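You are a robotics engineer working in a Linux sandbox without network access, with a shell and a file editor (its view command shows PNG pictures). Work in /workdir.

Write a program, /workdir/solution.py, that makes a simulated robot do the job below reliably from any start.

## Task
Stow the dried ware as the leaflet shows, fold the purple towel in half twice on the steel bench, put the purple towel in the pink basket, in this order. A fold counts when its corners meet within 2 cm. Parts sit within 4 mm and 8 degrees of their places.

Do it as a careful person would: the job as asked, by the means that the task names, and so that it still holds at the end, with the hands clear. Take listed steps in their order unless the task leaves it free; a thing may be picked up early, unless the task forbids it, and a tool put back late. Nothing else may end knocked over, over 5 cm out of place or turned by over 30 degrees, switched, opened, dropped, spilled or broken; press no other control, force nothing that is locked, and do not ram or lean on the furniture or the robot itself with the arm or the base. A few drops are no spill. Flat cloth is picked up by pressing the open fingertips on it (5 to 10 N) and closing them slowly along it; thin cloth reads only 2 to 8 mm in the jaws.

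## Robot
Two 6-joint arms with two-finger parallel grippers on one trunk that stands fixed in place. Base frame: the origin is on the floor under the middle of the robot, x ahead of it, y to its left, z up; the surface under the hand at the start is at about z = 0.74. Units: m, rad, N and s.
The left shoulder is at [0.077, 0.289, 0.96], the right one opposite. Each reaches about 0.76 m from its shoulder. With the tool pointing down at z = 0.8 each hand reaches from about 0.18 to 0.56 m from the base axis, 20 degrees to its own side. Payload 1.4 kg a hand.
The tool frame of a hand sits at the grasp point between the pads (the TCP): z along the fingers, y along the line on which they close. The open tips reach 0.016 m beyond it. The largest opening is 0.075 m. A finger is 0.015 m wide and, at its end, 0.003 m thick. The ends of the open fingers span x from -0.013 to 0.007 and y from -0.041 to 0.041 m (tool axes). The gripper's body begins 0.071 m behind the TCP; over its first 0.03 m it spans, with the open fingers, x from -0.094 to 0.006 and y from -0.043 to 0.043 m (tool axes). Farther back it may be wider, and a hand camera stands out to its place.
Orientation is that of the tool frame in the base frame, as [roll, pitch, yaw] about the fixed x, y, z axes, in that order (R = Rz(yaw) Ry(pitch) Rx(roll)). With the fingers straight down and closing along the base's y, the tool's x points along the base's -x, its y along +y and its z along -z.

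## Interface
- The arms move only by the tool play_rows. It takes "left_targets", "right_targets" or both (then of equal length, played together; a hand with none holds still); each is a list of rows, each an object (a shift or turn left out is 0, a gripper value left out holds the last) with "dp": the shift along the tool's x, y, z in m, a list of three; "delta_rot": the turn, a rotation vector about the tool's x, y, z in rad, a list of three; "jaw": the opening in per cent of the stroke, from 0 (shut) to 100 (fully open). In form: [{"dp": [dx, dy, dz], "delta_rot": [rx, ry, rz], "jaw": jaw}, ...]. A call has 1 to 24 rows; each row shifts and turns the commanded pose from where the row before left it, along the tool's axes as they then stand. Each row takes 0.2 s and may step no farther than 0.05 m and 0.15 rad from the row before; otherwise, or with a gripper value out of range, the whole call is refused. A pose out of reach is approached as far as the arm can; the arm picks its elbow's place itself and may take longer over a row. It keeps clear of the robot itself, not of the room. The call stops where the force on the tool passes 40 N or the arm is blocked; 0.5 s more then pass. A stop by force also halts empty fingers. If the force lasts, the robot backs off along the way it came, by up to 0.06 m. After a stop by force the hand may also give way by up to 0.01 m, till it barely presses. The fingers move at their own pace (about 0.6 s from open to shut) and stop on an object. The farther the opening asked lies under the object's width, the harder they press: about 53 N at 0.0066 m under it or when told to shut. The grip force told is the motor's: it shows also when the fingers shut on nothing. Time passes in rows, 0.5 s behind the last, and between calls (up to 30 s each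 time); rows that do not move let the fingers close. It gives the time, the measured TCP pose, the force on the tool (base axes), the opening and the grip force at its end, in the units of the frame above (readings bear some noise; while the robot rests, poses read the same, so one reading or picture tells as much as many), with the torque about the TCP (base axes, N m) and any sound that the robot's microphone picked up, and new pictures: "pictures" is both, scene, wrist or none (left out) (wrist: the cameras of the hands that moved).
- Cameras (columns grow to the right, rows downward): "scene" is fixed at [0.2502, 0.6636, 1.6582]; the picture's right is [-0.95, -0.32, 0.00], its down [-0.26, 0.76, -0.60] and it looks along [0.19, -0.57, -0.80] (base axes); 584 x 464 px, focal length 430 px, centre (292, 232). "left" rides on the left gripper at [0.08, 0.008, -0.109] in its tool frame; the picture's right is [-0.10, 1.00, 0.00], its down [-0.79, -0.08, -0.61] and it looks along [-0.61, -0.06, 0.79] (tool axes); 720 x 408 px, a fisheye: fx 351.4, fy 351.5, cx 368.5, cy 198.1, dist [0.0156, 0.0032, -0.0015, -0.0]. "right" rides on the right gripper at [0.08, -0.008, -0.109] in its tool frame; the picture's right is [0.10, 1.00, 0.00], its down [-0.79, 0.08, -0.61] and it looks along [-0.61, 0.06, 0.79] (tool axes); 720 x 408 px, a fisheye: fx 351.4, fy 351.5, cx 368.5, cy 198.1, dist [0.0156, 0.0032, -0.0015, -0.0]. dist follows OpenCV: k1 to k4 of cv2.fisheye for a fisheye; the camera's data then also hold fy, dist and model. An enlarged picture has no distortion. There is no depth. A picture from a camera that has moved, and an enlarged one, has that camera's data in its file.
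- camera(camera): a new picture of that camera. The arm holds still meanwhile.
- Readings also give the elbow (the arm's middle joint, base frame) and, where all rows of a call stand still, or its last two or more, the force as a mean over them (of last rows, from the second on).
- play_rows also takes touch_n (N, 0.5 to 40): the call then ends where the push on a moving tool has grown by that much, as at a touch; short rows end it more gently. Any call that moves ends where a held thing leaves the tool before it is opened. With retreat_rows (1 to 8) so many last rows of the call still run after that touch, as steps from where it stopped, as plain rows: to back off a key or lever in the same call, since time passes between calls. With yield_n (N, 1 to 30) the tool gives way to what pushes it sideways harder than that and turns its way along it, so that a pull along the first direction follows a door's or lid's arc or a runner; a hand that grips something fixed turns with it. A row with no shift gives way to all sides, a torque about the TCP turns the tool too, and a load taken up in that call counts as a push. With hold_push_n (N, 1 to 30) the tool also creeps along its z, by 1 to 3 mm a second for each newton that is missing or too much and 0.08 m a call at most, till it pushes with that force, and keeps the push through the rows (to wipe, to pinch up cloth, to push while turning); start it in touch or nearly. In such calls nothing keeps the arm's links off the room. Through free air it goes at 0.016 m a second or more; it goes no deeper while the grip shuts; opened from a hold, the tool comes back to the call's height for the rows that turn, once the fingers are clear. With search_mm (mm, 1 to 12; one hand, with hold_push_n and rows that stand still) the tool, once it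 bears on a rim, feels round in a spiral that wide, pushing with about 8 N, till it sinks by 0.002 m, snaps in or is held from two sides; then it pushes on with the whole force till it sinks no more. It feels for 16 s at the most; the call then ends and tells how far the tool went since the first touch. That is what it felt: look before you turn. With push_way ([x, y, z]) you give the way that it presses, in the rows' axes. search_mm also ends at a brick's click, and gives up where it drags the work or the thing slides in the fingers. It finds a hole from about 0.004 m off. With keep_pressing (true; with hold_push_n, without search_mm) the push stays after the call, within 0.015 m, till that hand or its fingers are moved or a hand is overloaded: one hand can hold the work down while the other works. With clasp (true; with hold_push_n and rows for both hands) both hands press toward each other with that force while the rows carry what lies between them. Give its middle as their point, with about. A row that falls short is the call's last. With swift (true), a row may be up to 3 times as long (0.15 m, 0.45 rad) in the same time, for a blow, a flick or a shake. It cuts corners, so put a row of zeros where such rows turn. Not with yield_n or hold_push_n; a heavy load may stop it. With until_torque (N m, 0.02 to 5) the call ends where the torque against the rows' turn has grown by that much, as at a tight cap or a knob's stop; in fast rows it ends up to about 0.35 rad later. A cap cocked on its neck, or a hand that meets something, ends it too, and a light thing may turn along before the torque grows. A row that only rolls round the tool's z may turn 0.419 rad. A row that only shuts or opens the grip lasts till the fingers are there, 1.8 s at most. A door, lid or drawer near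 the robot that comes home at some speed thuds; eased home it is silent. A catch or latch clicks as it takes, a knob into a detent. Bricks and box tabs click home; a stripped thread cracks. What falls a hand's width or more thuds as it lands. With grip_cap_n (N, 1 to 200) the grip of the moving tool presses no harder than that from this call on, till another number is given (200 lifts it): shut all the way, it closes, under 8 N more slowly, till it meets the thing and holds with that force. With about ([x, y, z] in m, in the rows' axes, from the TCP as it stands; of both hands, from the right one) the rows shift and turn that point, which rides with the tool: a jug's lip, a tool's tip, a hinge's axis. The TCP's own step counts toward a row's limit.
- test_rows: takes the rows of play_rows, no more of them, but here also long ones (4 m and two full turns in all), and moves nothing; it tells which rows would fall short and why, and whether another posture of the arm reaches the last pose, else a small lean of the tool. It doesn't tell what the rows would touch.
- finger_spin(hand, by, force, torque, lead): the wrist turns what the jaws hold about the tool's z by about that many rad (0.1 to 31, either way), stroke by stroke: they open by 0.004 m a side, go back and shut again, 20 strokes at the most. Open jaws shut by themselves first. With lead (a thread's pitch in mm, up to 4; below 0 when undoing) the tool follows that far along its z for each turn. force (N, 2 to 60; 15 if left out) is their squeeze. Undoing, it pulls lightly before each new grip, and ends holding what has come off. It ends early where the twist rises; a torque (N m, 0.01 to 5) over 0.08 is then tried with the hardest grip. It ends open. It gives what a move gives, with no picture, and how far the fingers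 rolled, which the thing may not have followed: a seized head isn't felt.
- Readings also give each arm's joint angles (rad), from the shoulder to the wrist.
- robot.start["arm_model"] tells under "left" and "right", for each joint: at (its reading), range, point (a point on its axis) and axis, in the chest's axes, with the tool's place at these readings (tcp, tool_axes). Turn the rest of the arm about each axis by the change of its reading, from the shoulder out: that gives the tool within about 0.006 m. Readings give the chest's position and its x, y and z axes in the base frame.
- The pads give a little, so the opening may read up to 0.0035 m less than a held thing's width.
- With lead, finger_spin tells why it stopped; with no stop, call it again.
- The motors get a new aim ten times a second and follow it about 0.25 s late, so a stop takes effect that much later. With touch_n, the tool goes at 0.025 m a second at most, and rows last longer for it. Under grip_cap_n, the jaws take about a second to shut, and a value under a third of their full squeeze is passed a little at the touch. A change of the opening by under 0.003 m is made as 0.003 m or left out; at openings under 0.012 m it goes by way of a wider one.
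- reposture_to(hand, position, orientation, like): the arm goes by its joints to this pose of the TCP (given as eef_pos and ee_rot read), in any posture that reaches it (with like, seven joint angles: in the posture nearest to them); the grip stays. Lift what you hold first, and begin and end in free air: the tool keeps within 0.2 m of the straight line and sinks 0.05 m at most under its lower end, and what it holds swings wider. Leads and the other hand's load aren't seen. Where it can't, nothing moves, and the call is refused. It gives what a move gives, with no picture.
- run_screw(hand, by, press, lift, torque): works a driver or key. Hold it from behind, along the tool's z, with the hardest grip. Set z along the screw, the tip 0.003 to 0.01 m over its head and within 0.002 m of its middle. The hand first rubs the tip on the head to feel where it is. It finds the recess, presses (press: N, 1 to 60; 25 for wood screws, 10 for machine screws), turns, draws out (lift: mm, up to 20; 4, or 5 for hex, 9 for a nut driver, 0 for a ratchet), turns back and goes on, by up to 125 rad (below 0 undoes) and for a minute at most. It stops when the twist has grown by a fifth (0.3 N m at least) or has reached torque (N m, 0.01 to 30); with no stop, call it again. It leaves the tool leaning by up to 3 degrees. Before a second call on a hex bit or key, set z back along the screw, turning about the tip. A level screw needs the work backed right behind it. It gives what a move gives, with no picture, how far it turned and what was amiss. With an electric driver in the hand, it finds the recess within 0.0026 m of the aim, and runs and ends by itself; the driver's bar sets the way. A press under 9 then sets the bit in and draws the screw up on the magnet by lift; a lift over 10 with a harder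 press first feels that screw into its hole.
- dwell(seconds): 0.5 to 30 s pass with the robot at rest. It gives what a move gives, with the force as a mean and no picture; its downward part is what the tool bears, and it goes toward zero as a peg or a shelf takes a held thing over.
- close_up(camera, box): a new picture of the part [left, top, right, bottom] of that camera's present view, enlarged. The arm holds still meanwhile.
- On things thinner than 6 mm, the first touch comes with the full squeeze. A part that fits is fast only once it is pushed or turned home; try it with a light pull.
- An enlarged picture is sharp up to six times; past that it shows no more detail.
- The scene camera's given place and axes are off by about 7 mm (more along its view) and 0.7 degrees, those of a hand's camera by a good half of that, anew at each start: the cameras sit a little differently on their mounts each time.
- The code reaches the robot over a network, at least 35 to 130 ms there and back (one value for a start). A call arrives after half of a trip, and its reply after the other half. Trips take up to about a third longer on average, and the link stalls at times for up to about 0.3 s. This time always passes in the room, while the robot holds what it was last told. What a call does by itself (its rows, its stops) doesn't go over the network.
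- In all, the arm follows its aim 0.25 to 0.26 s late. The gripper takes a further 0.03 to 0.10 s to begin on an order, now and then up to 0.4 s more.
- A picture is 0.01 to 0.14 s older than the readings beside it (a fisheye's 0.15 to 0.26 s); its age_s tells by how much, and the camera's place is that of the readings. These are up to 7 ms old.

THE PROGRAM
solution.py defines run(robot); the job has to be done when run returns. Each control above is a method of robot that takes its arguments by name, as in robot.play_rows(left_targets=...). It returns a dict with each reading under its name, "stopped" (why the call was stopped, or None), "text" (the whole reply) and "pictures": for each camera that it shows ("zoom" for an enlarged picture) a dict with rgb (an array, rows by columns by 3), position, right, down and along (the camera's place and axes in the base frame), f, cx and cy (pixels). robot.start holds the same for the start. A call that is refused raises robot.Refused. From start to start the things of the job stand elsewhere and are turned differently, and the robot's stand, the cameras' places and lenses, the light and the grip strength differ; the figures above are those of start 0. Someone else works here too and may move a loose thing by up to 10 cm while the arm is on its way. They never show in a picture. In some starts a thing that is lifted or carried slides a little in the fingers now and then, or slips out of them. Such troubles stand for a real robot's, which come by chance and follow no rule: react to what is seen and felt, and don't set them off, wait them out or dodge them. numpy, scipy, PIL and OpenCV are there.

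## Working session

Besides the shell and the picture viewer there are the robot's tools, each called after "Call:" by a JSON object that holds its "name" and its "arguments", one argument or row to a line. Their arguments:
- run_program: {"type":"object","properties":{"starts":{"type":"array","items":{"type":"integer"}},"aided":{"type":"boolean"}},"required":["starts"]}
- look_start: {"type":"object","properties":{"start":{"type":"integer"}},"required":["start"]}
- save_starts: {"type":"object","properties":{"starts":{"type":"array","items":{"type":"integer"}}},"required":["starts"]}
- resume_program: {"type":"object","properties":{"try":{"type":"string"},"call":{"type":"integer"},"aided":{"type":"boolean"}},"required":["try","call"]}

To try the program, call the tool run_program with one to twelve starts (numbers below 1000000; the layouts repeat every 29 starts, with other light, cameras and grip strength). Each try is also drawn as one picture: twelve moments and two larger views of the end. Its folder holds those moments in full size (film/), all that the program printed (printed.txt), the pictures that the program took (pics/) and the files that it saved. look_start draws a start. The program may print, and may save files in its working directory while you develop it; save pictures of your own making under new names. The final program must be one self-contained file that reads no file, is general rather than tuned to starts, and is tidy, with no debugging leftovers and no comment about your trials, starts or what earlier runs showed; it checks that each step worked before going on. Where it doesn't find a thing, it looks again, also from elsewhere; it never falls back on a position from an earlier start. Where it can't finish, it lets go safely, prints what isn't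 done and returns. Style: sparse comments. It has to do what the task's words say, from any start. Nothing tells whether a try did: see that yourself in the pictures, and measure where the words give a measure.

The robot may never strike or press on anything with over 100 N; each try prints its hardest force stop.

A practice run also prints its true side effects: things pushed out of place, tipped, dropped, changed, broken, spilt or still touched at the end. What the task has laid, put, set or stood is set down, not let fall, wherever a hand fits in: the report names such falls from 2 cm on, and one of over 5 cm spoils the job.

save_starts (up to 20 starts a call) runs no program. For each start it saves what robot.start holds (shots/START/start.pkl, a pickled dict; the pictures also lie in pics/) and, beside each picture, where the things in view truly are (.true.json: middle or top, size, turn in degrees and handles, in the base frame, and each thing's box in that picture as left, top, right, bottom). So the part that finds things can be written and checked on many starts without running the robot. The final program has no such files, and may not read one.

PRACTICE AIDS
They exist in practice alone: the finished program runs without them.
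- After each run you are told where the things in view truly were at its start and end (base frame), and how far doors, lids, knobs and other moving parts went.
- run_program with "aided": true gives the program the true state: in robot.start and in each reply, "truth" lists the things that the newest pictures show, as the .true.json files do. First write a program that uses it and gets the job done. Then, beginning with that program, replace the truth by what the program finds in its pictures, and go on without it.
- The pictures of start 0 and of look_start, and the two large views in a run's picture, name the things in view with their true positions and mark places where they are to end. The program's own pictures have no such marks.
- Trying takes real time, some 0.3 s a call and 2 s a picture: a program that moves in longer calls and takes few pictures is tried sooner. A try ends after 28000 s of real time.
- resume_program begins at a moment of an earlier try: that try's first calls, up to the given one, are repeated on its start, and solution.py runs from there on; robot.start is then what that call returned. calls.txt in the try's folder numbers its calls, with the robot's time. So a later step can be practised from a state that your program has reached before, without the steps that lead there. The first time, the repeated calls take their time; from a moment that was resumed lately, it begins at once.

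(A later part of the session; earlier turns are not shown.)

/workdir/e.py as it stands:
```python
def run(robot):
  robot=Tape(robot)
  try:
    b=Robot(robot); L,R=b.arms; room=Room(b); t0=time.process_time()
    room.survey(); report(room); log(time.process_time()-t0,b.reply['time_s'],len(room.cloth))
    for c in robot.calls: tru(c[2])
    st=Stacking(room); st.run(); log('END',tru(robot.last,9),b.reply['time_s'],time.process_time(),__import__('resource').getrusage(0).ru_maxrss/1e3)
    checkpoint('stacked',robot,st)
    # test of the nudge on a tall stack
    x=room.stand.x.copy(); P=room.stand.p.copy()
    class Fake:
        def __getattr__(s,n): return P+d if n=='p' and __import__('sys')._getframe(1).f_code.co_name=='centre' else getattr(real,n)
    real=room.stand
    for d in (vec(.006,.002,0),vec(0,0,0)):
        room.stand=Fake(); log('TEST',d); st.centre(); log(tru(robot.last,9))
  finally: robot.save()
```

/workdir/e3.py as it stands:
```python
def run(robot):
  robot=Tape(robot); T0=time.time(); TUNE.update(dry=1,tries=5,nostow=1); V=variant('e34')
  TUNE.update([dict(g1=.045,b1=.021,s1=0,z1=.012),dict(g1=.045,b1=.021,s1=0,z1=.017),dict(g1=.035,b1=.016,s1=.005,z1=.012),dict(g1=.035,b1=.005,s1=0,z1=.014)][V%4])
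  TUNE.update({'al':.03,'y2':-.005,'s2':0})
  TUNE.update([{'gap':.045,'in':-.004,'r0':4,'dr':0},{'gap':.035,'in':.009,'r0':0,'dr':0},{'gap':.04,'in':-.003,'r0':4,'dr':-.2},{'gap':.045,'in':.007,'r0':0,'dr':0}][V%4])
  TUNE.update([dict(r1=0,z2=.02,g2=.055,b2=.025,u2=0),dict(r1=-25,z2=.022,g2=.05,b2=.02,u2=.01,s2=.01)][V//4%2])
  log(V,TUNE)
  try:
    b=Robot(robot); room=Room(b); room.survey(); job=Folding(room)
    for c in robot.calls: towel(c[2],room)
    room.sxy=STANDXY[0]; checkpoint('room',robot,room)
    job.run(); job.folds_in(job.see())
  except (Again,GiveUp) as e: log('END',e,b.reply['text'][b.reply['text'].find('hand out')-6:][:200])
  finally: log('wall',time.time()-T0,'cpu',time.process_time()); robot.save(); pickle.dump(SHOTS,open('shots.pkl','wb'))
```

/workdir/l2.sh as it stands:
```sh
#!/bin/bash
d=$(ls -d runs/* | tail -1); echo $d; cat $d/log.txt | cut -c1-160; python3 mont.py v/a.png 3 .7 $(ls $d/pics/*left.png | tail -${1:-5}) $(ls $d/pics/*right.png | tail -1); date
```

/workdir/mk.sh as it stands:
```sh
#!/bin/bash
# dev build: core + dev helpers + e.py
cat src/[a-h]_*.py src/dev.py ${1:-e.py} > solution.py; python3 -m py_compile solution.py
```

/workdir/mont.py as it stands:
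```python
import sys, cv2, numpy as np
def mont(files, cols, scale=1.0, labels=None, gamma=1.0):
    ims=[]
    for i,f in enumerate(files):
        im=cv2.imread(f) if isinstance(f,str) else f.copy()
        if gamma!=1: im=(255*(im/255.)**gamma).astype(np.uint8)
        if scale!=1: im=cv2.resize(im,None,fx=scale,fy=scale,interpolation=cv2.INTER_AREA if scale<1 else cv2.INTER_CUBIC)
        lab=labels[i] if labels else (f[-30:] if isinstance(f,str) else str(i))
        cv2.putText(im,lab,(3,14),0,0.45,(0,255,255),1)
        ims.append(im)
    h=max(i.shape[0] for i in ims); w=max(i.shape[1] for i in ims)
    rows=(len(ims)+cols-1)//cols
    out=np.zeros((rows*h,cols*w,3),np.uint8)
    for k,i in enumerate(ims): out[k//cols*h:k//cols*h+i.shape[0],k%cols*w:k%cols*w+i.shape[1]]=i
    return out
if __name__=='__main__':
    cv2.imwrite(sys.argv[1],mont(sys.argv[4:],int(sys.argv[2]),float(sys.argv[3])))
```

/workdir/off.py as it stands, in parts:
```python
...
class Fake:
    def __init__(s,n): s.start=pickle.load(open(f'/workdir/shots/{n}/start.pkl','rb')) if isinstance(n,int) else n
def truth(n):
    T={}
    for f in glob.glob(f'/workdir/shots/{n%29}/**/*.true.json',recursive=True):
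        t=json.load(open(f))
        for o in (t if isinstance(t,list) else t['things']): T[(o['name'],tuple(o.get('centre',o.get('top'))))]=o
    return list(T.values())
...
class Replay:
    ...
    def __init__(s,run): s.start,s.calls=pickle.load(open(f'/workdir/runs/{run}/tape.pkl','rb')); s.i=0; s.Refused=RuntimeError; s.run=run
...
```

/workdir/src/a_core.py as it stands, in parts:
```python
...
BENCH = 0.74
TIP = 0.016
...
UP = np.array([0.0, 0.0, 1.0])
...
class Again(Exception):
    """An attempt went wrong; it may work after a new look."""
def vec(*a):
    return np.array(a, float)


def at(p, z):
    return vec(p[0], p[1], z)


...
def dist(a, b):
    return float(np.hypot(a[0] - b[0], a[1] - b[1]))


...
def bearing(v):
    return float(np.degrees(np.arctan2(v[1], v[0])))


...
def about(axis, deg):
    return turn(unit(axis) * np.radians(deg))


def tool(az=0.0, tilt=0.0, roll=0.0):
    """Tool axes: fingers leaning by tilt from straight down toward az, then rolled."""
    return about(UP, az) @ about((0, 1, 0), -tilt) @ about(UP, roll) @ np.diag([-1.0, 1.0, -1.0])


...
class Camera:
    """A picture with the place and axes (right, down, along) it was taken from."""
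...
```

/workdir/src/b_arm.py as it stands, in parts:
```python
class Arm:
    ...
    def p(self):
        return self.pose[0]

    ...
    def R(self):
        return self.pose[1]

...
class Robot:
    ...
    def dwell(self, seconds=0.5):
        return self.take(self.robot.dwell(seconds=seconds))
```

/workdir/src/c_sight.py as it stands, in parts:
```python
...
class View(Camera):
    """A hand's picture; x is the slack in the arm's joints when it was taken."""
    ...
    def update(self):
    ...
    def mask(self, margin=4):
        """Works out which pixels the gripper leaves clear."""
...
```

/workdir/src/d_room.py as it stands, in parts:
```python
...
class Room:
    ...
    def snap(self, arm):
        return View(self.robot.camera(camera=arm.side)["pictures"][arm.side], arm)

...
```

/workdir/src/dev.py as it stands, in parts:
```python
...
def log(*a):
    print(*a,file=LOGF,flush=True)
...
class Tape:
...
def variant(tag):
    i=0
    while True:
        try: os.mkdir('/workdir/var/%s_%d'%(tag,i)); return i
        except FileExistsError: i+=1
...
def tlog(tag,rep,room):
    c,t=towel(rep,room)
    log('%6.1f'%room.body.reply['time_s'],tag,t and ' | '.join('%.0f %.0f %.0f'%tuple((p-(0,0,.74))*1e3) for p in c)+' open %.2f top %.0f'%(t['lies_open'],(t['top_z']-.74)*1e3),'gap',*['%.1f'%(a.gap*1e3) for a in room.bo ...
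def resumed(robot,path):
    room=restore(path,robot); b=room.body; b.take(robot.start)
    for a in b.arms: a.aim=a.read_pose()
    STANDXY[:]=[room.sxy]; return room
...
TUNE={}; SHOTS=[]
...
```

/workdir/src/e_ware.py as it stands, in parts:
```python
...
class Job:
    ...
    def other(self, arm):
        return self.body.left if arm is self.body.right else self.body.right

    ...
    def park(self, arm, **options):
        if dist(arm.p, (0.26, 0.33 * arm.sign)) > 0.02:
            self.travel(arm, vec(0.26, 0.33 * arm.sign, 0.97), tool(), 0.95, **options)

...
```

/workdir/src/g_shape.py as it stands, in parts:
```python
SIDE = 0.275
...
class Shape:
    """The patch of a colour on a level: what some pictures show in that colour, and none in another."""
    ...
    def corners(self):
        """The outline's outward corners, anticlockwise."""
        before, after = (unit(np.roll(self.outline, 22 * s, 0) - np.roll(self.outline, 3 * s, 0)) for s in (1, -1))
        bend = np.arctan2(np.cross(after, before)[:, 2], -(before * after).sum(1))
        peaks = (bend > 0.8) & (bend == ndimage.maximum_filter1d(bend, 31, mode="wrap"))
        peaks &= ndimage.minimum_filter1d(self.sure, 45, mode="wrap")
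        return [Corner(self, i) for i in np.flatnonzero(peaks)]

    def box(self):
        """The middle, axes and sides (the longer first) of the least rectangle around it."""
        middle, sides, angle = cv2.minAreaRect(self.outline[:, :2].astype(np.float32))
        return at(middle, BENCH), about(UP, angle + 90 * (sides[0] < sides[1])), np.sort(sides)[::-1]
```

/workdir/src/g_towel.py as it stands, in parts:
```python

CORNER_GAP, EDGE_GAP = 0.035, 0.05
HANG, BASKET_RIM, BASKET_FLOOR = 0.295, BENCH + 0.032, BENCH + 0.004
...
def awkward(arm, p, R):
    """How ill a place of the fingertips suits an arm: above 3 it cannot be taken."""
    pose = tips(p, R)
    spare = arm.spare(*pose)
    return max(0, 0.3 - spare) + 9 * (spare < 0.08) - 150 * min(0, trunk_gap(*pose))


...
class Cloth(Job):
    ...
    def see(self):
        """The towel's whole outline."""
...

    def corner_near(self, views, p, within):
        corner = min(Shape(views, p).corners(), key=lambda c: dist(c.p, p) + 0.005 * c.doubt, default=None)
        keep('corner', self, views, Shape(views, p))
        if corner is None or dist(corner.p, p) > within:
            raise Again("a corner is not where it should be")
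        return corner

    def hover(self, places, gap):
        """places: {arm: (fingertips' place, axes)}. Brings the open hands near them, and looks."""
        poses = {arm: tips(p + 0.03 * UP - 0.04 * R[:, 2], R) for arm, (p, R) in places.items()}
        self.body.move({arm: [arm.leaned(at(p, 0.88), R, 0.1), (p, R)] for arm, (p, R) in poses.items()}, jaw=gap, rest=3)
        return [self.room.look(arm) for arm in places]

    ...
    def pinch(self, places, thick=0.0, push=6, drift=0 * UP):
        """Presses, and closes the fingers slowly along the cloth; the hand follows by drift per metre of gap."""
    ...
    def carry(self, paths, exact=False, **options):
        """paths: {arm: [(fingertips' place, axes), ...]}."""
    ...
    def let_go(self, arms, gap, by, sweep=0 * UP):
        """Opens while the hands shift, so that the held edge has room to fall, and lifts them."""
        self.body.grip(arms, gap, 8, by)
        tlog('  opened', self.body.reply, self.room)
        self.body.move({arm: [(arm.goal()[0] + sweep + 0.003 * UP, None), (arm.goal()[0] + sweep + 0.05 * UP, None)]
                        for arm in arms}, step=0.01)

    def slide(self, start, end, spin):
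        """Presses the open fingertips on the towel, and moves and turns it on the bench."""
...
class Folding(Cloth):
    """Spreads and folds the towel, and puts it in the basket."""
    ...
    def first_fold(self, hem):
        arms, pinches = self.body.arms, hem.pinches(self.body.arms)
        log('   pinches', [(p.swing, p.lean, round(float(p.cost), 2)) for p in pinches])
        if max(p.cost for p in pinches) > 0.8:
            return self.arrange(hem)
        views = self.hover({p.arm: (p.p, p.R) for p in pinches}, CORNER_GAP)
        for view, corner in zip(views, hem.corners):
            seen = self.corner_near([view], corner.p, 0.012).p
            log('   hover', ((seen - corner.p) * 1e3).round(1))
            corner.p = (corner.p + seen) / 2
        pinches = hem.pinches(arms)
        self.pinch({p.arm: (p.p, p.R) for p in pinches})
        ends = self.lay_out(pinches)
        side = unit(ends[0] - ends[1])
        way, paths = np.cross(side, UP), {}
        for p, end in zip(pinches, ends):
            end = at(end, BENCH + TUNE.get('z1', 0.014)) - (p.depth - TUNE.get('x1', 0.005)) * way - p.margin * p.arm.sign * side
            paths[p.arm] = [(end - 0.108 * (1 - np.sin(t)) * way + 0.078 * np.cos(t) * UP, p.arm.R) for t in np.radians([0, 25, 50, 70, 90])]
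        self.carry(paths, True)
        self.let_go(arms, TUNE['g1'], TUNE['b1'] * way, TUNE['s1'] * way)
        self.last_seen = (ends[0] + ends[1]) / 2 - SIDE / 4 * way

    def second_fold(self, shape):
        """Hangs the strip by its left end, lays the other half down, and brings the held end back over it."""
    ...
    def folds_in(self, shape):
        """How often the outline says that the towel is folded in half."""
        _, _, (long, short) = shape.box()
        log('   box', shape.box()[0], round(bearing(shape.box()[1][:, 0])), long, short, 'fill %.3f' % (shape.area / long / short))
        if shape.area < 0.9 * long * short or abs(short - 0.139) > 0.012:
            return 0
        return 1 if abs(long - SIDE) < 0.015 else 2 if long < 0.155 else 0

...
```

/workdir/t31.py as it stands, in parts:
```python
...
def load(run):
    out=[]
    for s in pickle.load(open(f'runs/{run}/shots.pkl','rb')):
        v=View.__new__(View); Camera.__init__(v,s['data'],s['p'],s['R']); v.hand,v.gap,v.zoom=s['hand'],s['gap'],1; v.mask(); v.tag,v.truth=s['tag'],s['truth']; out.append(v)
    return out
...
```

View /workdir/v/a.png

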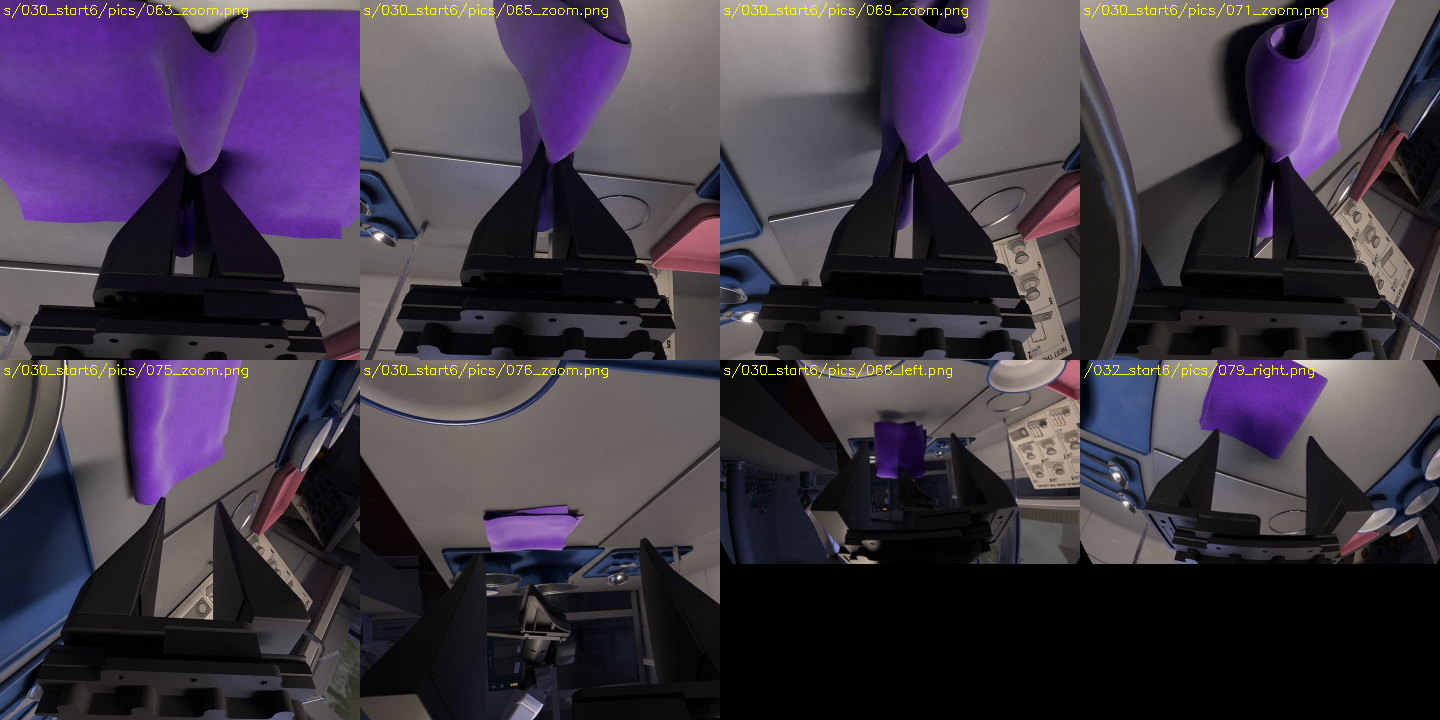

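```bash
cd /workdir; for d in runs/033_*; do echo "== $d"; sed -n '/fold2/,$p' $d/log.txt | head -9 | grep -v -E "^   (box|far|fold2|hover|hems|pinches)|^wall" | sed -e 's/ open 0\.[0-9]*//' | cut -c8-130; done; sed -n '/def second_fold/,/def folds_in/p' runs/033_start0/solution.py
```

```text
== runs/033_start0
pinched 409 -223 1 | 419 22 1 | 424 20 8 | 417 -225 10 top 22 gap 0.0 7.0
  carried 409 -223 1 | 409 -88 98 | 416 -93 103 | 417 -225 10 top 118 gap 0.0 7.0
et [13.   5.3  0. ]
  carried 408 -222 1 | 396 -195 22 | 404 -201 26 | 417 -224 6 top 49 gap 0.0 5.9
see 408 -223 1 | 405 -242 10 | 410 -250 6 | 417 -225 4 top 26 gap 0.0 0.0
 AB(-3 -19 9) AC(2 -27 5) AD(9 -2 3) BC(5 -8 -4) BD(12 17 -6) CD(7 25 -2)
== runs/033_start2
pinched 435 -221 2 | 439 34 1 | 463 29 2 | 454 -219 7 top 17 gap 0.0 2.5
  carried 435 -222 2 | 447 50 3 | 452 -86 91 | 455 -219 7 top 115 gap 0.0 2.5
et [6.3 2.4 0. ]
  carried 435 -222 2 | 470 4 8 | 437 -192 17 | 454 -219 8 top 44 gap 0.0 2.5
see 437 -222 2 | 469 8 10 | 429 -236 12 | 456 -219 7 top 32 gap 0.0 0.0
 AC(-8 -14 10) AD(19 3 5) CD(27 17 -5)
== runs/033_start4
pinched 412 -235 1 | 434 22 1 | 447 17 2 | 420 -239 10 top 18 gap 0.0 5.1
  carried 408 -240 1 | 417 -92 96 | 430 -108 93 | 417 -244 10 top 112 gap 0.0 2.7
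et [ 5.  -1.5  0. ]
  carried 408 -240 1 | 400 -204 29 | 412 -215 18 | 418 -244 6 top 47 gap 0.0 2.7
see 414 -233 1 | 403 -260 5 | 411 -267 2 | 424 -237 6 top 28 gap 0.0 0.0
 AB(-11 -27 4) AC(-3 -34 1) AD(10 -4 5) BC(8 -7 -3) BD(21 23 1) CD(13 30 4)
== runs/033_start6
pinched 459 -230 2 | 472 21 1 | 490 10 1 | 456 -235 10 top 16 gap 0.0 2.1
  carried 459 -230 2 | 479 34 1 | 469 -104 92 | 456 -235 10 top 105 gap 0.0 2.1
et [ 5.  -1.4  0. ]
  carried 459 -230 2 | 482 20 19 | 446 -211 17 | 456 -235 10 top 31 gap 0.0 2.1
see 459 -230 2 | 481 21 20 | 446 -232 26 | 456 -235 10 top 31 gap 0.0 0.0
 AC(-13 -2 24) AD(-3 -5 8) CD(10 -3 -16)
== runs/033_start9
pinched 455 -236 1 | 480 18 1 | 497 14 4 | 457 -244 10 top 22 gap 0.0 0.0
  carried 455 -236 1 | 478 35 1 | 495 24 5 | 457 -244 10 top 17 gap 0.0 0.0
N the towel is not in the fingers
see 455 -236 1 | 478 35 1 | 495 24 5 | 457 -244 10 top 17 gap 0.0 0.0
 AD(2 -8 9) BC(17 -11 4)
    def second_fold(self, shape):
        """The right hand folds the left end over the right one."""
        arm, (middle, axes, _) = self.body.right, shape.box()
        across = axes[:, 0] * -np.sign(axes[1, 0])
        way, corners = np.cross(UP, across), shape.corners()
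        left, right = (min(corners, key=lambda c: dist(c.p, middle + SIDE / 4 * way + s * SIDE / 2 * across)).p for s in (-1, 1))
        start = at(left, BENCH + 0.003) - 0.022 * way + (EDGE_GAP / 2 - 0.005) * across
        rolled = lambda roll: about(-way, roll) @ tool(bearing(way), 34)
        log('   fold2', left, right, bearing(way), awkward(arm, start, rolled(7)))
        self.park(self.other(arm))
        view, = self.hover({arm: (start, rolled(7))}, EDGE_GAP)
        seen = self.corner_near([view], left, 0.025).p
        log('   hover', ((seen - left) * 1e3).round(1))
        if abs((seen - left) @ across) > 0.008:
            raise Again("the towel was moved")
        self.pinch({arm: (start, rolled(7))}, 0.005, 8, 0.135 * across)
        start, end = at(arm.p + TIP * arm.R[:, 2], BENCH), at(right, BENCH + 0.024) - 0.022 * way - TUNE.get('y2', 0.038) * across
        arc = [(start + (end - start) * (1 - np.cos(t)) / 2 + 0.095 * np.sin(t) * UP, rolled(7 - 47 * t / np.pi))
               for t in np.radians([15, 35, 60, 90, 120, 145, 165, 180])]
        self.carry({arm: arc[:4]}, step=0.015, rest=3)
        with suppress(Again):
            log('   target', ((self.corner_near([self.room.snap(arm)], right, 0.04).p - right) * 1e3).round(1))
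        self.carry({arm: arc[4:]}, True, step=0.013)
        self.let_go([arm], across, 0.035, 0.04, 0.012)
        self.last_seen = middle + SIDE / 4 * across

    def folds_in(self, shape):
```

```bash
cd /workdir
python3 - <<'E'
import re
s=open('src/g_towel.py').read()
a=s.index('    def second_fold'); b=s.index('    def folds_in')
s=s[:a]+'''    def second_fold(self, shape):
        """Both hands fold the strip's near end over its far one."""
        arms, (middle, axes, (long, short)) = self.body.arms, shape.box()
        way, place = axes[:, 0] * np.sign(axes[0, 0]), vec(min(self.far - 0.12, 0.385), self.lane, BENCH)
        if abs(bearing(way)) > 12 or dist(middle, place) > 0.015:
            return self.slide(middle, place, -bearing(way))
        side, gap, inset, lean = np.cross(UP, way), TUNE['gap'], TUNE['in'], TUNE['lean']
        corner = lambda arm, s: middle + s * long / 2 * way + arm.sign * short / 2 * side
        axes = lambda arm, roll=0: about(side, roll) @ tool(bearing(way) - 90 * arm.sign, lean)
        places = {arm: (at(corner(arm, -1), BENCH + 0.003) + (gap / 2 + inset) * way - arm.sign * TUNE['mg'] * side, axes(arm, -TUNE['r0'])) for arm in arms}
        log('   fold2', [awkward(arm, *pose) for arm, pose in places.items()], bearing(way))
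        views = self.hover(places, gap)
        self.pinch(places, 0.005, TUNE['push'], TUNE['dr'] * way)
        starts = {arm: at(arm.p + TIP * arm.R[:, 2], BENCH + 0.003) for arm in arms}
        arc = lambda arm, end, angles: [(starts[arm] + (end - starts[arm]) * (1 - np.cos(t)) / 2 + TUNE['h2'] * np.sin(t) * UP, axes(arm, TUNE['r1'] * t / np.pi)) for t in np.radians(angles)]
        ends = {arm: corner(arm, 1) for arm in arms}
        goal = lambda arm: at(ends[arm], BENCH + TUNE['z2']) - (gap + inset + TUNE['y2']) * way - arm.sign * TUNE['mg'] * side
        self.carry({arm: arc(arm, goal(arm), [15, 35, 60]) for arm in arms}, step=0.015, rest=3)
        views = [self.room.snap(arm) for arm in arms]; tlog('up', self.body.reply, self.room)
        for arm in arms:
            with suppress(Again):
                seen = self.corner_near(views, ends[arm], 0.04).p
                log('   target', ((seen - ends[arm]) * 1e3).round(1)); ends[arm] = seen
        self.carry({arm: arc(arm, goal(arm), [90, 120, 145, 165, 180]) for arm in arms}, True, step=0.013)
        [self.room.snap(arm) for arm in arms]
        self.let_go(arms, TUNE['g2'], TUNE['b2'] * way + TUNE['u2'] * UP, TUNE['s2'] * way)
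        self.last_seen = middle + SIDE / 4 * way
        return True

'''+s[b:]
open('src/g_towel.py','w').write(s)
E
cat > e6.py <<'E'
def run(robot):
  robot=Tape(robot); V=variant('e6a')
  TUNE.update({'gap':.035,'in':.009,'lean':32,'mg':.014,'r0':0,'r1':25,'push':7,'dr':.4,'h2':.085,'z2':.022,'y2':0,'g2':.045,'b2':.02,'u2':.005,'s2':0})
  try:
    room=resumed(robot,'/workdir/runs/034_start1/room.ck'); b=room.body; job=Folding(room); job.last_seen=vec(.39,-.09,BENCH); b.dwell()
    for _ in range(3):
      if job.second_fold(job.see()): break
    job.folds_in(job.see())
  except (Again,GiveUp) as e: log('END',e,b.reply['text'][b.reply['text'].find('hand out')-6:][:200])
E
./mk.sh e6.py
```

```text
(no output)
```

Call:
{"name": "resume_program", "arguments": {
  "try": "034_start1",
  "call": 39,
  "aided": true
}}

```text
start 1: the program ran to its end; ended at 128 s after 40 calls; force stops 0; side effects: ware base is still touched; ware towel is still touched; picture: runs/039_start1/film.png
truly, at the start (base frame, m): ware stand middle [0.645, -0.081, 0.881], turned -90.0 degrees; large nesting basin middle [0.472, -0.532, 0.773], turned -90.0 degrees; small nesting basin middle [0.315, -0.395, 0.77], turned -90.0 degrees; blue-rimmed rice bowl middle [0.4, 0.31, 0.771], turned -90.0 degrees; blue-rimmed rice bowl middle [0.289, 0.411, 0.771], turned -90.0 degrees; blue-rimmed rice bowl middle [0.289, 0.209, 0.771], turned -90.0 degrees; blue-rimmed rice bowl middle [0.511, 0.411, 0.771], turned -90.0 degrees; blue-rimmed rice bowl middle [0.511, 0.209, 0.771], turned -90.0 degrees; blue-rimmed rice bowl middle [0.29, -0.568, 0.771], turned -90.0 degrees; short ladle middle [0.629, -0.47, 0.753], turned -90.0 degrees; short ladle middle [0.685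, -0.51, 0.753], turned 90.0 degrees; short ladle middle [0.741, -0.47, 0.753], turned -90.0 degrees; purple towel middle [0.362, -0.088, 0.755], its own corners [[0.415, -0.128, 0.741], [0.387, -0.032, 0.741], [0.278, 0.004, 0.742], [0.32, -0.244, 0.745]], 45% lying open; steel bench top [0.62, -0.28, 0.74], turned -90.0 degrees; ware basket top [0.685, 0.272, 0.744], turned -93.0 degrees; blue draining tray middle [0.4, -0.47, 0.745], turned -90.0 degrees
truly, at the end (base frame, m): ware stand middle [0.645, -0.08, 0.881], turned -90.0 degrees; large nesting basin middle [0.472, -0.532, 0.773], turned -90.0 degrees; small nesting basin middle [0.315, -0.395, 0.77], turned -90.0 degrees; blue-rimmed rice bowl middle [0.4, 0.31, 0.771], turned -90.0 degrees; blue-rimmed rice bowl middle [0.289, 0.411, 0.771], turned -90.0 degrees; blue-rimmed rice bowl middle [0.289, 0.209, 0.771], turned -90.0 degrees; blue-rimmed rice bowl middle [0.511, 0.411, 0.771], turned -90.0 degrees; blue-rimmed rice bowl middle [0.511, 0.209, 0.771], turned -90.0 degrees; blue-rimmed rice bowl middle [0.29, -0.568, 0.771], turned -90.0 degrees; short ladle middle [0.629, -0.47, 0.753], turned -90.0 degrees; short ladle middle [0.685, -0.51, 0.753], turned 90.0 degrees; short ladle middle [0.741, -0.47, 0.753], turned -90.0 degrees; purple towel middle [0.461, -0.081, 0.75], its own corners [[0.355, -0.068, 0.741], [0.547, -0.135, 0.741], [0.546, -0.145, 0.747], [0.509, -0.138, 0.758]], 31% lying open; steel bench top [0.62, -0.28, 0.74], turned -90.0 degrees; blue draining tray middle [0.4, 0.31, 0.745], turned -90.0 degrees; pink basket middle [0.685, 0.272, 0.757], turned -93.0 degrees
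```

```bash
cd /workdir; ./l2.sh
```

```text
runs/039_start1
  72.1 see 453 -230 2 | 451 46 1 | 461 43 12 | 458 -234 12 open 0.50 top 15 gap 0.0 0.0
   GAPS AD(5 -4 10) BC(10 -3 11)
slide [ 0.3934 -0.0947  0.743 ] [ 0.385 -0.09   0.743] -89.59564208975415 0.0 right 15 0
  83.5   pressed 453 -230 2 | 451 46 1 | 461 43 12 | 458 -234 12 open 0.50 top 15 gap 0.0 74.9
 101.5 see 254 -156 2 | 529 -134 1 | 526 -145 12 | 251 -162 11 open 0.51 top 15 gap 0.0 0.0
   GAPS AD(-3 -6 9) BC(-3 -11 11)
   fold2 [np.int64(0), np.int64(0)] 3.1600134372679576
 115.8 pinched 275 -141 1 | 523 -135 1 | 520 -146 11 | 272 -148 6 open 0.45 top 23 gap 2.3 3.0
 118.6 up 253 -130 2 | 524 -135 1 | 521 -146 11 | 329 -147 75 open 0.44 top 92 gap 2.3 3.0
   target [ 0.8 -3.3  3. ]
   target [-8.   7.6  3. ]
 123.7   carried 350 -45 1 | 525 -135 1 | 523 -146 8 | 471 -136 19 open 0.28 top 44 gap 2.3 3.0
END out of reach right hand out of reach, approached as far as the arm can: row 7 (row 7: joint 4 at its end (1 is at the shoulder); short by 0.004 m and 0.0 ra
left joints allow a turn about the tool's z of: [1.047
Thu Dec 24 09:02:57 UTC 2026
```

View /workdir/v/a.png

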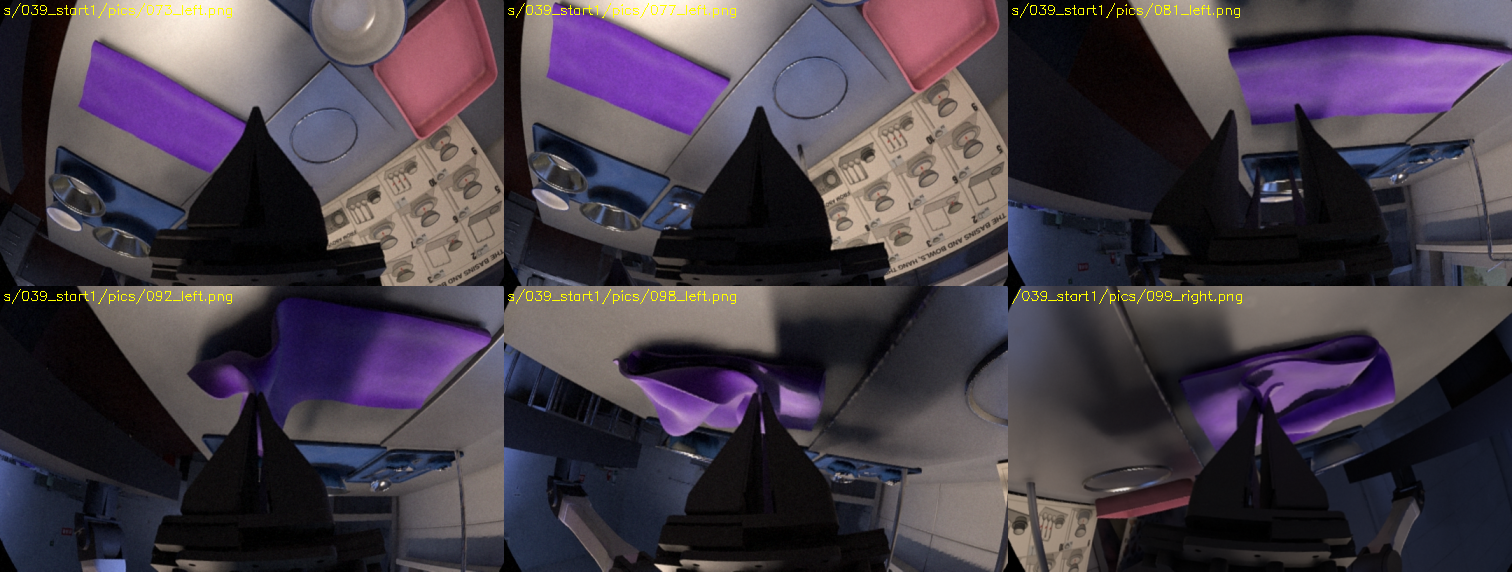

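```bash
cd /workdir
cat t32.py | head -40; cat t31.py | head -30; head -30 off.py
```

```text
from t31 import *
def picture(sh,V,truth=None,w=.4,res=.001):
    m=sh.middle; o=(m[0]+w/2,m[1]+w/2,.743)
    im=np.mean([rect(v,o,(0,-1,0),(-1,0,0),w,w,res,0,1) for v in V],0).astype(np.uint8)
    px=lambda c:(int((o[1]-c[1])/res),int((o[0]-c[0])/res))
    for p,s in zip(sh.outline,sh.sure): cv2.circle(im,px(p),0,(0,255,0) if s else (0,0,255),1)
    for c in truth if truth is not None else (): cv2.circle(im,px(c),3,(255,255,255),1)
    for c in sh.corners():
        cv2.line(im,px(c.p),px(c.p+.03*c.forth),(0,255,255)); cv2.line(im,px(c.p),px(c.p+.03*c.back),(255,255,0)); cv2.putText(im,'%.1f'%c.doubt,px(c.p),0,.45,(0,0,0),2); cv2.putText(im,'%.1f'%c.doubt,px(c.p),0,.45,(0,255,255))
    return im
def tell(sh,truth):
    for c in sh.corners():
        k=np.linalg.norm((truth-c.p)[:,:2],axis=1).argmin(); print('   i%d'%c.index,'ABCD'[k],((c.p-truth[k])[:2]*1e3).round(),'ang %.0f blunt %.1f stray %.1f raised %.1f doubt %.2f'%(c.angle,c.blunt*1e3,c.stray*1e3,c.raised*1e3,c.doubt),round(bearing(c.back)),round(bearing(c.forth)))
if __name__=='__main__':
  ims=[]
  for run,i in (('022_start1',0),('022_start3',0),('022_start9',0),('020_start0',0),('022_start6',2),('022_start6',4),('022_start6',6),('022_start3',2)):
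    V=load(run)[i:i+2]; t0=time.time(); sh=Shape(V,V[0].truth.mean(0)); print(run,V[0].tag,len(sh.outline),sh.box()[2],time.time()-t0); tell(sh,V[0].truth)
    ims.append(picture(sh,V,V[0].truth))
  cv2.imwrite('v/a.png',mont(ims,4))
from off import *
def load(run):
    out=[]
    for s in pickle.load(open(f'runs/{run}/shots.pkl','rb')):
        v=View.__new__(View); Camera.__init__(v,s['data'],s['p'],s['R']); v.hand,v.gap,v.zoom=s['hand'],s['gap'],1; v.mask(); v.tag,v.truth=s['tag'],s['truth']; out.append(v)
    return out
if __name__=='__main__':
  ims=[]
  for run in ('022_start1','022_start3','022_start9','020_start0','020_start4','018_start2'):
    V=load(run); print(run,[v.tag for v in V])
    for v in V[:2]:
        m=v.truth.mean(0); im=rect(v,(m[0]+.17,m[1]+.2,.743),(0,-1,0),(-1,0,0),.4,.32,.00133,0,1)
        for c in v.truth: cv2.circle(im,(int((m[1]+.2-c[1])/.00133),int((m[0]+.17-c[0])/.00133)),3,(0,255,0),1)
        ims.append(im)
  cv2.imwrite('v/a.png',mont(ims,4))
import glob
for f in sorted(glob.glob('/workdir/src/[a-h]_*.py')): exec(compile(open(f).read(),f,'exec'))
import pickle,sys,json,os,time,io
exec(open('/workdir/src/dev.py').read().replace("open('log.txt','w')","sys.stdout if os.environ.get('LOG') else io.StringIO()"))
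from mont import mont
np.set_printoptions(precision=4,suppress=True,linewidth=200)
class Fake:
    def __init__(s,n): s.start=pickle.load(open(f'/workdir/shots/{n}/start.pkl','rb')) if isinstance(n,int) else n
def truth(n):
    T={}
    for f in glob.glob(f'/workdir/shots/{n%29}/**/*.true.json',recursive=True):
        t=json.load(open(f))
        for o in (t if isinstance(t,list) else t['things']): T[(o['name'],tuple(o.get('centre',o.get('top'))))]=o
    return list(T.values())
def stand_xy(n): return vec(*[t for t in truth(n) if 'stand' in t['name']][0]['centre'][:2],0)
def true_things(n):
    S=stand_xy(n); o=[]
    for k,ps in ((BOWL,[(-245,391),(-356,492),(-356,290),(-134,492),(-134,290),(-355,-487)]),(LARGE_BASIN,[(-173,-451)]),(SMALL_BASIN,[(-330,-314)]),(TRAY,[(-245,391),(-245,-389)])):
        for p in ps: o.append(Thing(k,S+at(vec(*p)/1000,k.foot),spread=vec(4e-4,4e-4,2e-4,1e-5,1e-5,1e-5)))
    return o
def rect(cam,o,e1,e2,w,h,res,grid=0.02,gamma=0.7):
    "image of the plane o+e1*s+e2*t; s right, t down"
    s,t=np.meshgrid((np.arange(int(w/res))+.5)*res,(np.arange(int(h/res))+.5)*res)
    P=vec(*o)+s[...,None]*vec(*e1)+t[...,None]*vec(*e2); u=cam.project(P)
    im=sample(cam.rgb,u)[...,::-1]*cam.sees(u)[...,None]; im=np.ascontiguousarray((255*(im/255.)**gamma).astype(np.uint8))
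    if grid:
        for a in np.arange(0,w,grid):
            for c in np.arange(0,h,grid): cv2.circle(im,(int(a/res),int(c/res)),1,(0,255,255) if abs(a/grid%5)>.01 or abs(c/grid%5)>.01 else (0,0,255),-1)
    return im
def draw(cam,P,col=(0,255,0),im=None,r=1,gamma=0.7,k=1):
```

```bash
cd /workdir; cat > t36.py <<'E'
from off import *
import glob
def shots(run):
    out=[]
    for S in pickle.load(open(f'{run}/shots.pkl','rb')):
        V=[]
        for s in S:
            v=View.__new__(View); Camera.__init__(v,dict(s['data'],rgb=cv2.imdecode(s['data']['rgb'],1)),s['p'],s['R']); v.hand,v.gap,v.zoom=s['hand'],s['gap'],1; v.mask(); v.tag,v.truth,v.around=s['tag'],s['truth'],s['around']; V.append(v)
        out.append(V)
    return out
if __name__=='__main__':
  ims=[]
  for run in sorted(glob.glob('runs/03[34]_*')):
    for V in shots(run):
        v=V[0]
        if v.tag=='corner' and len(V)==1 and v.hand[0][2]>.83 and v.truth[1:3,2].max()>.8 and v.truth[3,2]<.77:
            T=v.truth; o=[]
            for z in (.003,.011):
                sh=Shape(V,T[0],z=BENCH+z); c=min(sh.corners(),key=lambda c:dist(c.p,T[0])); o.append(((c.p-T[3])[:2]*1e3).round())
            print(run,'rel D',o,'A-D',((T[0]-T[3])*1e3).round(),v.p.round(2))
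            ims.append(cv2.resize(v.rgb[::-1,::-1,::-1],None,fx=.55,fy=.55)); break
  cv2.imwrite('v/a.png',mont(ims[:6],3))
E
python3 t36.py
```

```text
runs/033_start0 rel D [array([ 8., -6.]), array([-0.,  0.])] A-D [-8.  2. -9.] [ 0.26 -0.12  0.9 ]
runs/033_start2 rel D [array([ 7., -1.]), array([-2.,  4.])] A-D [-20.  -3.  -5.] [ 0.31 -0.11  0.9 ]
runs/033_start4 rel D [array([ 8., -7.]), array([ 1., -0.])] A-D [-9.  4. -9.] [ 0.27 -0.13  0.9 ]
runs/033_start6 rel D [array([ 8., -5.]), array([1., 1.])] A-D [ 3.  5. -8.] [ 0.33 -0.11  0.91]
runs/033_start9 rel D [array([ 7., -5.]), array([-0.,  2.])] A-D [-3.  7. -8.] [ 0.33 -0.11  0.9 ]
runs/034_start1 rel D [array([ 14., -10.]), array([ 5., -3.])] A-D [-5.  4. -8.] [ 0.3 -0.1  0.9]
runs/034_start11 rel D [array([11., -7.]), array([ 2., -1.])] A-D [-4.  5. -8.] [ 0.32 -0.11  0.9 ]
runs/034_start12 rel D [array([ 13., -10.]), array([ 5., -3.])] A-D [-5.  3. -8.] [ 0.32 -0.08  0.9 ]
runs/034_start23 rel D [array([10., -5.]), array([0., 1.])] A-D [ 1.  5. -8.] [ 0.25 -0.12  0.9 ]
runs/034_start3 rel D [array([11., -4.]), array([2., 1.])] A-D [-5.  0. -8.] [ 0.33 -0.11  0.9 ]
runs/034_start5 rel D [array([12., -8.]), array([ 3., -3.])] A-D [-12.  -6.  -9.] [ 0.26 -0.11  0.91]
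runs/034_start6 rel D [array([12., -9.]), array([ 4., -2.])] A-D [  1.   2. -10.] [ 0.31 -0.1   0.91]
runs/034_start8 rel D [array([ 10., -10.]), array([ 1., -3.])] A-D [-7.  1. -7.] [ 0.28 -0.11  0.9 ]
```

View /workdir/v/a.png

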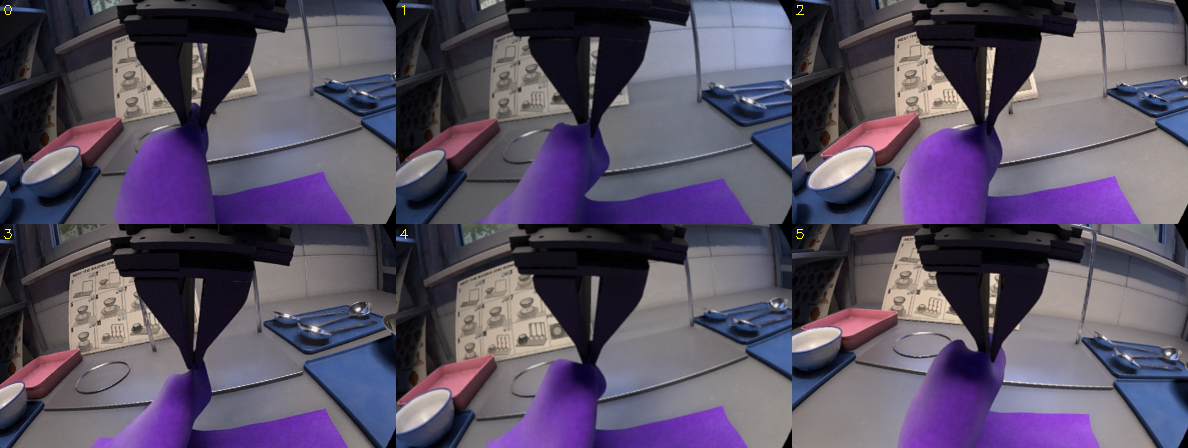

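```bash
cd /workdir; python3 - <<'E'
s=open('src/g_towel.py').read()
a=s.index('    def second_fold'); b=s.index('    def folds_in')
s=s[:a]+'''    def second_fold(self, shape):
        """The right hand folds the left end over the right one."""
        arm, (middle, axes, _) = self.body.right, shape.box()
        across = axes[:, 0] * -np.sign(axes[1, 0])
        way, corners = np.cross(UP, across), shape.corners()
        left, right = (min(corners, key=lambda c: dist(c.p, middle + SIDE / 4 * way + s * SIDE / 2 * across)).p for s in (-1, 1))
        EDGE_GAP, AL, R0, R1 = TUNE['gap'], TUNE['al'], TUNE['r0'], TUNE['r1']
        start = at(left, BENCH + 0.003) - AL * way + (EDGE_GAP / 2 + TUNE['in']) * across
        rolled = lambda roll: about(-way, roll) @ tool(bearing(way), TUNE['lean'])
        log('   fold2', left, right, bearing(way), awkward(arm, start, rolled(R0)))
        self.park(self.other(arm))
        view, = self.hover({arm: (start, rolled(R0))}, EDGE_GAP)
        seen = self.corner_near([view], left, 0.025, LAYER).p
        log('   hover', ((seen - left) * 1e3).round(1))
        if abs((seen - left) @ across) > 0.008:
            raise Again("the towel was moved")
        self.pinch({arm: (start, rolled(R0))}, 0.005, TUNE['push'], TUNE['dr'] * across)
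        start = at(arm.p + TIP * arm.R[:, 2], BENCH)

        def arc(target, angles):
            pleat = SIDE - (target - start) @ across
            end = at(target, BENCH + TUNE['z2']) - (AL + TUNE['x2']) * way - (pleat + TUNE['y2']) * across
            log('   pleat', pleat)
            return [(start + (end - start) * (1 - np.cos(t)) / 2 + 0.095 * np.sin(t) * UP, rolled(R0 + (R1 - R0) * t / np.pi))
                    for t in np.radians(angles)]

        self.carry({arm: arc(right - 0.4 * EDGE_GAP * across, [15, 35, 60, 90])}, step=0.015, rest=3)
        view = self.room.snap(arm); tlog('  up', self.body.reply, self.room)
        right = self.corner_near([view], right, 0.045, LAYER).p
        self.carry({arm: arc(right, [120, 145, 165, 180])}, True, step=0.013)
        self.let_go([arm], TUNE['g2'], TUNE['b2'] * across + TUNE['u2'] * UP, TUNE['s2'] * across)
        self.last_seen = middle + SIDE / 4 * across

'''+s[b:]
s=s.replace('''    def corner_near(self, views, p, within):
        corner = min(Shape(views, p).corners(),''','''    def corner_near(self, views, p, within, above=0.0):
        corner = min(Shape(views, p, z=BENCH + 0.003 + above).corners(),''')
s=s.replace("CORNER_GAP, EDGE_GAP = 0.035, 0.05","CORNER_GAP, EDGE_GAP, LAYER = 0.035, 0.05, 0.009")
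s=s.replace("end = at(end, BENCH + TUNE.get('z1', 0.014)) - (p.depth - TUNE.get('x1', 0.005)) * way - p.margin * p.arm.sign * side","end = at(end, BENCH + 0.014) - (p.depth + 0.002) * way + (0.004 - p.margin * p.arm.sign) * side")
s=s.replace("self.let_go(arms, TUNE['g1'], TUNE['b1'] * way, TUNE['s1'] * way)","self.let_go(arms, 0.045, 0.021 * way)")
open('src/g_towel.py','w').write(s)
s=open('e3.py').read()
a=s.index("  TUNE.update([dict(g1"); b=s.index("  log(V")
s=s[:a].replace('e34','e40')+"""  TUNE.update({'lean':34,'push':8,'dr':0,'x2':0,'y2':.006,'z2':.024,'g2':.04,'b2':0,'u2':.012,'s2':.035,'r1':-40})
  TUNE.update([{'gap':.048,'in':-.003,'r0':4},{'gap':.054,'in':-.002,'r0':3}][V%2]); TUNE.update(al=[.022,.045][V//2%2],r1=[-40,-55][V//4%2])
"""+s[b:]
open('e3.py','w').write(s)
E
./mk.sh e3.py
cat > fin.py <<'E'
import sys,cv2,glob,numpy as np
from mont import mont
n=sys.argv[1] if len(sys.argv)>1 else sorted(glob.glob('runs/*'))[-1][5:8]
ims=[];L=[]
for d in sorted(glob.glob(f'runs/{n}_*'),key=lambda d:open(d+'/log.txt').read().split()[0].zfill(3)):
    for side in sys.argv[2:] or ['left']:
        f=sorted(glob.glob(f'{d}/pics/*_{side}.png'))[-1]; im=cv2.imread(f); b,g,r=im.astype(int).transpose(2,0,1); m=(b>1.25*g)&(r>1.05*g)&(b>r)&(b>50)
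        ys,xs=np.nonzero(m); c=cv2.getRectSubPix(im,(190,190),(int(np.median(xs)),int(np.median(ys))) if len(xs) else (360,200)); ims.append((255*(c/255.)**.7).astype(np.uint8)[::-1,::-1]); L.append(open(d+'/log.txt').read().split()[0]+' '+d[9:])
cv2.imwrite('v/a.png',mont(ims,4,1.5,labels=L))
E
```

```text
(no output)
```

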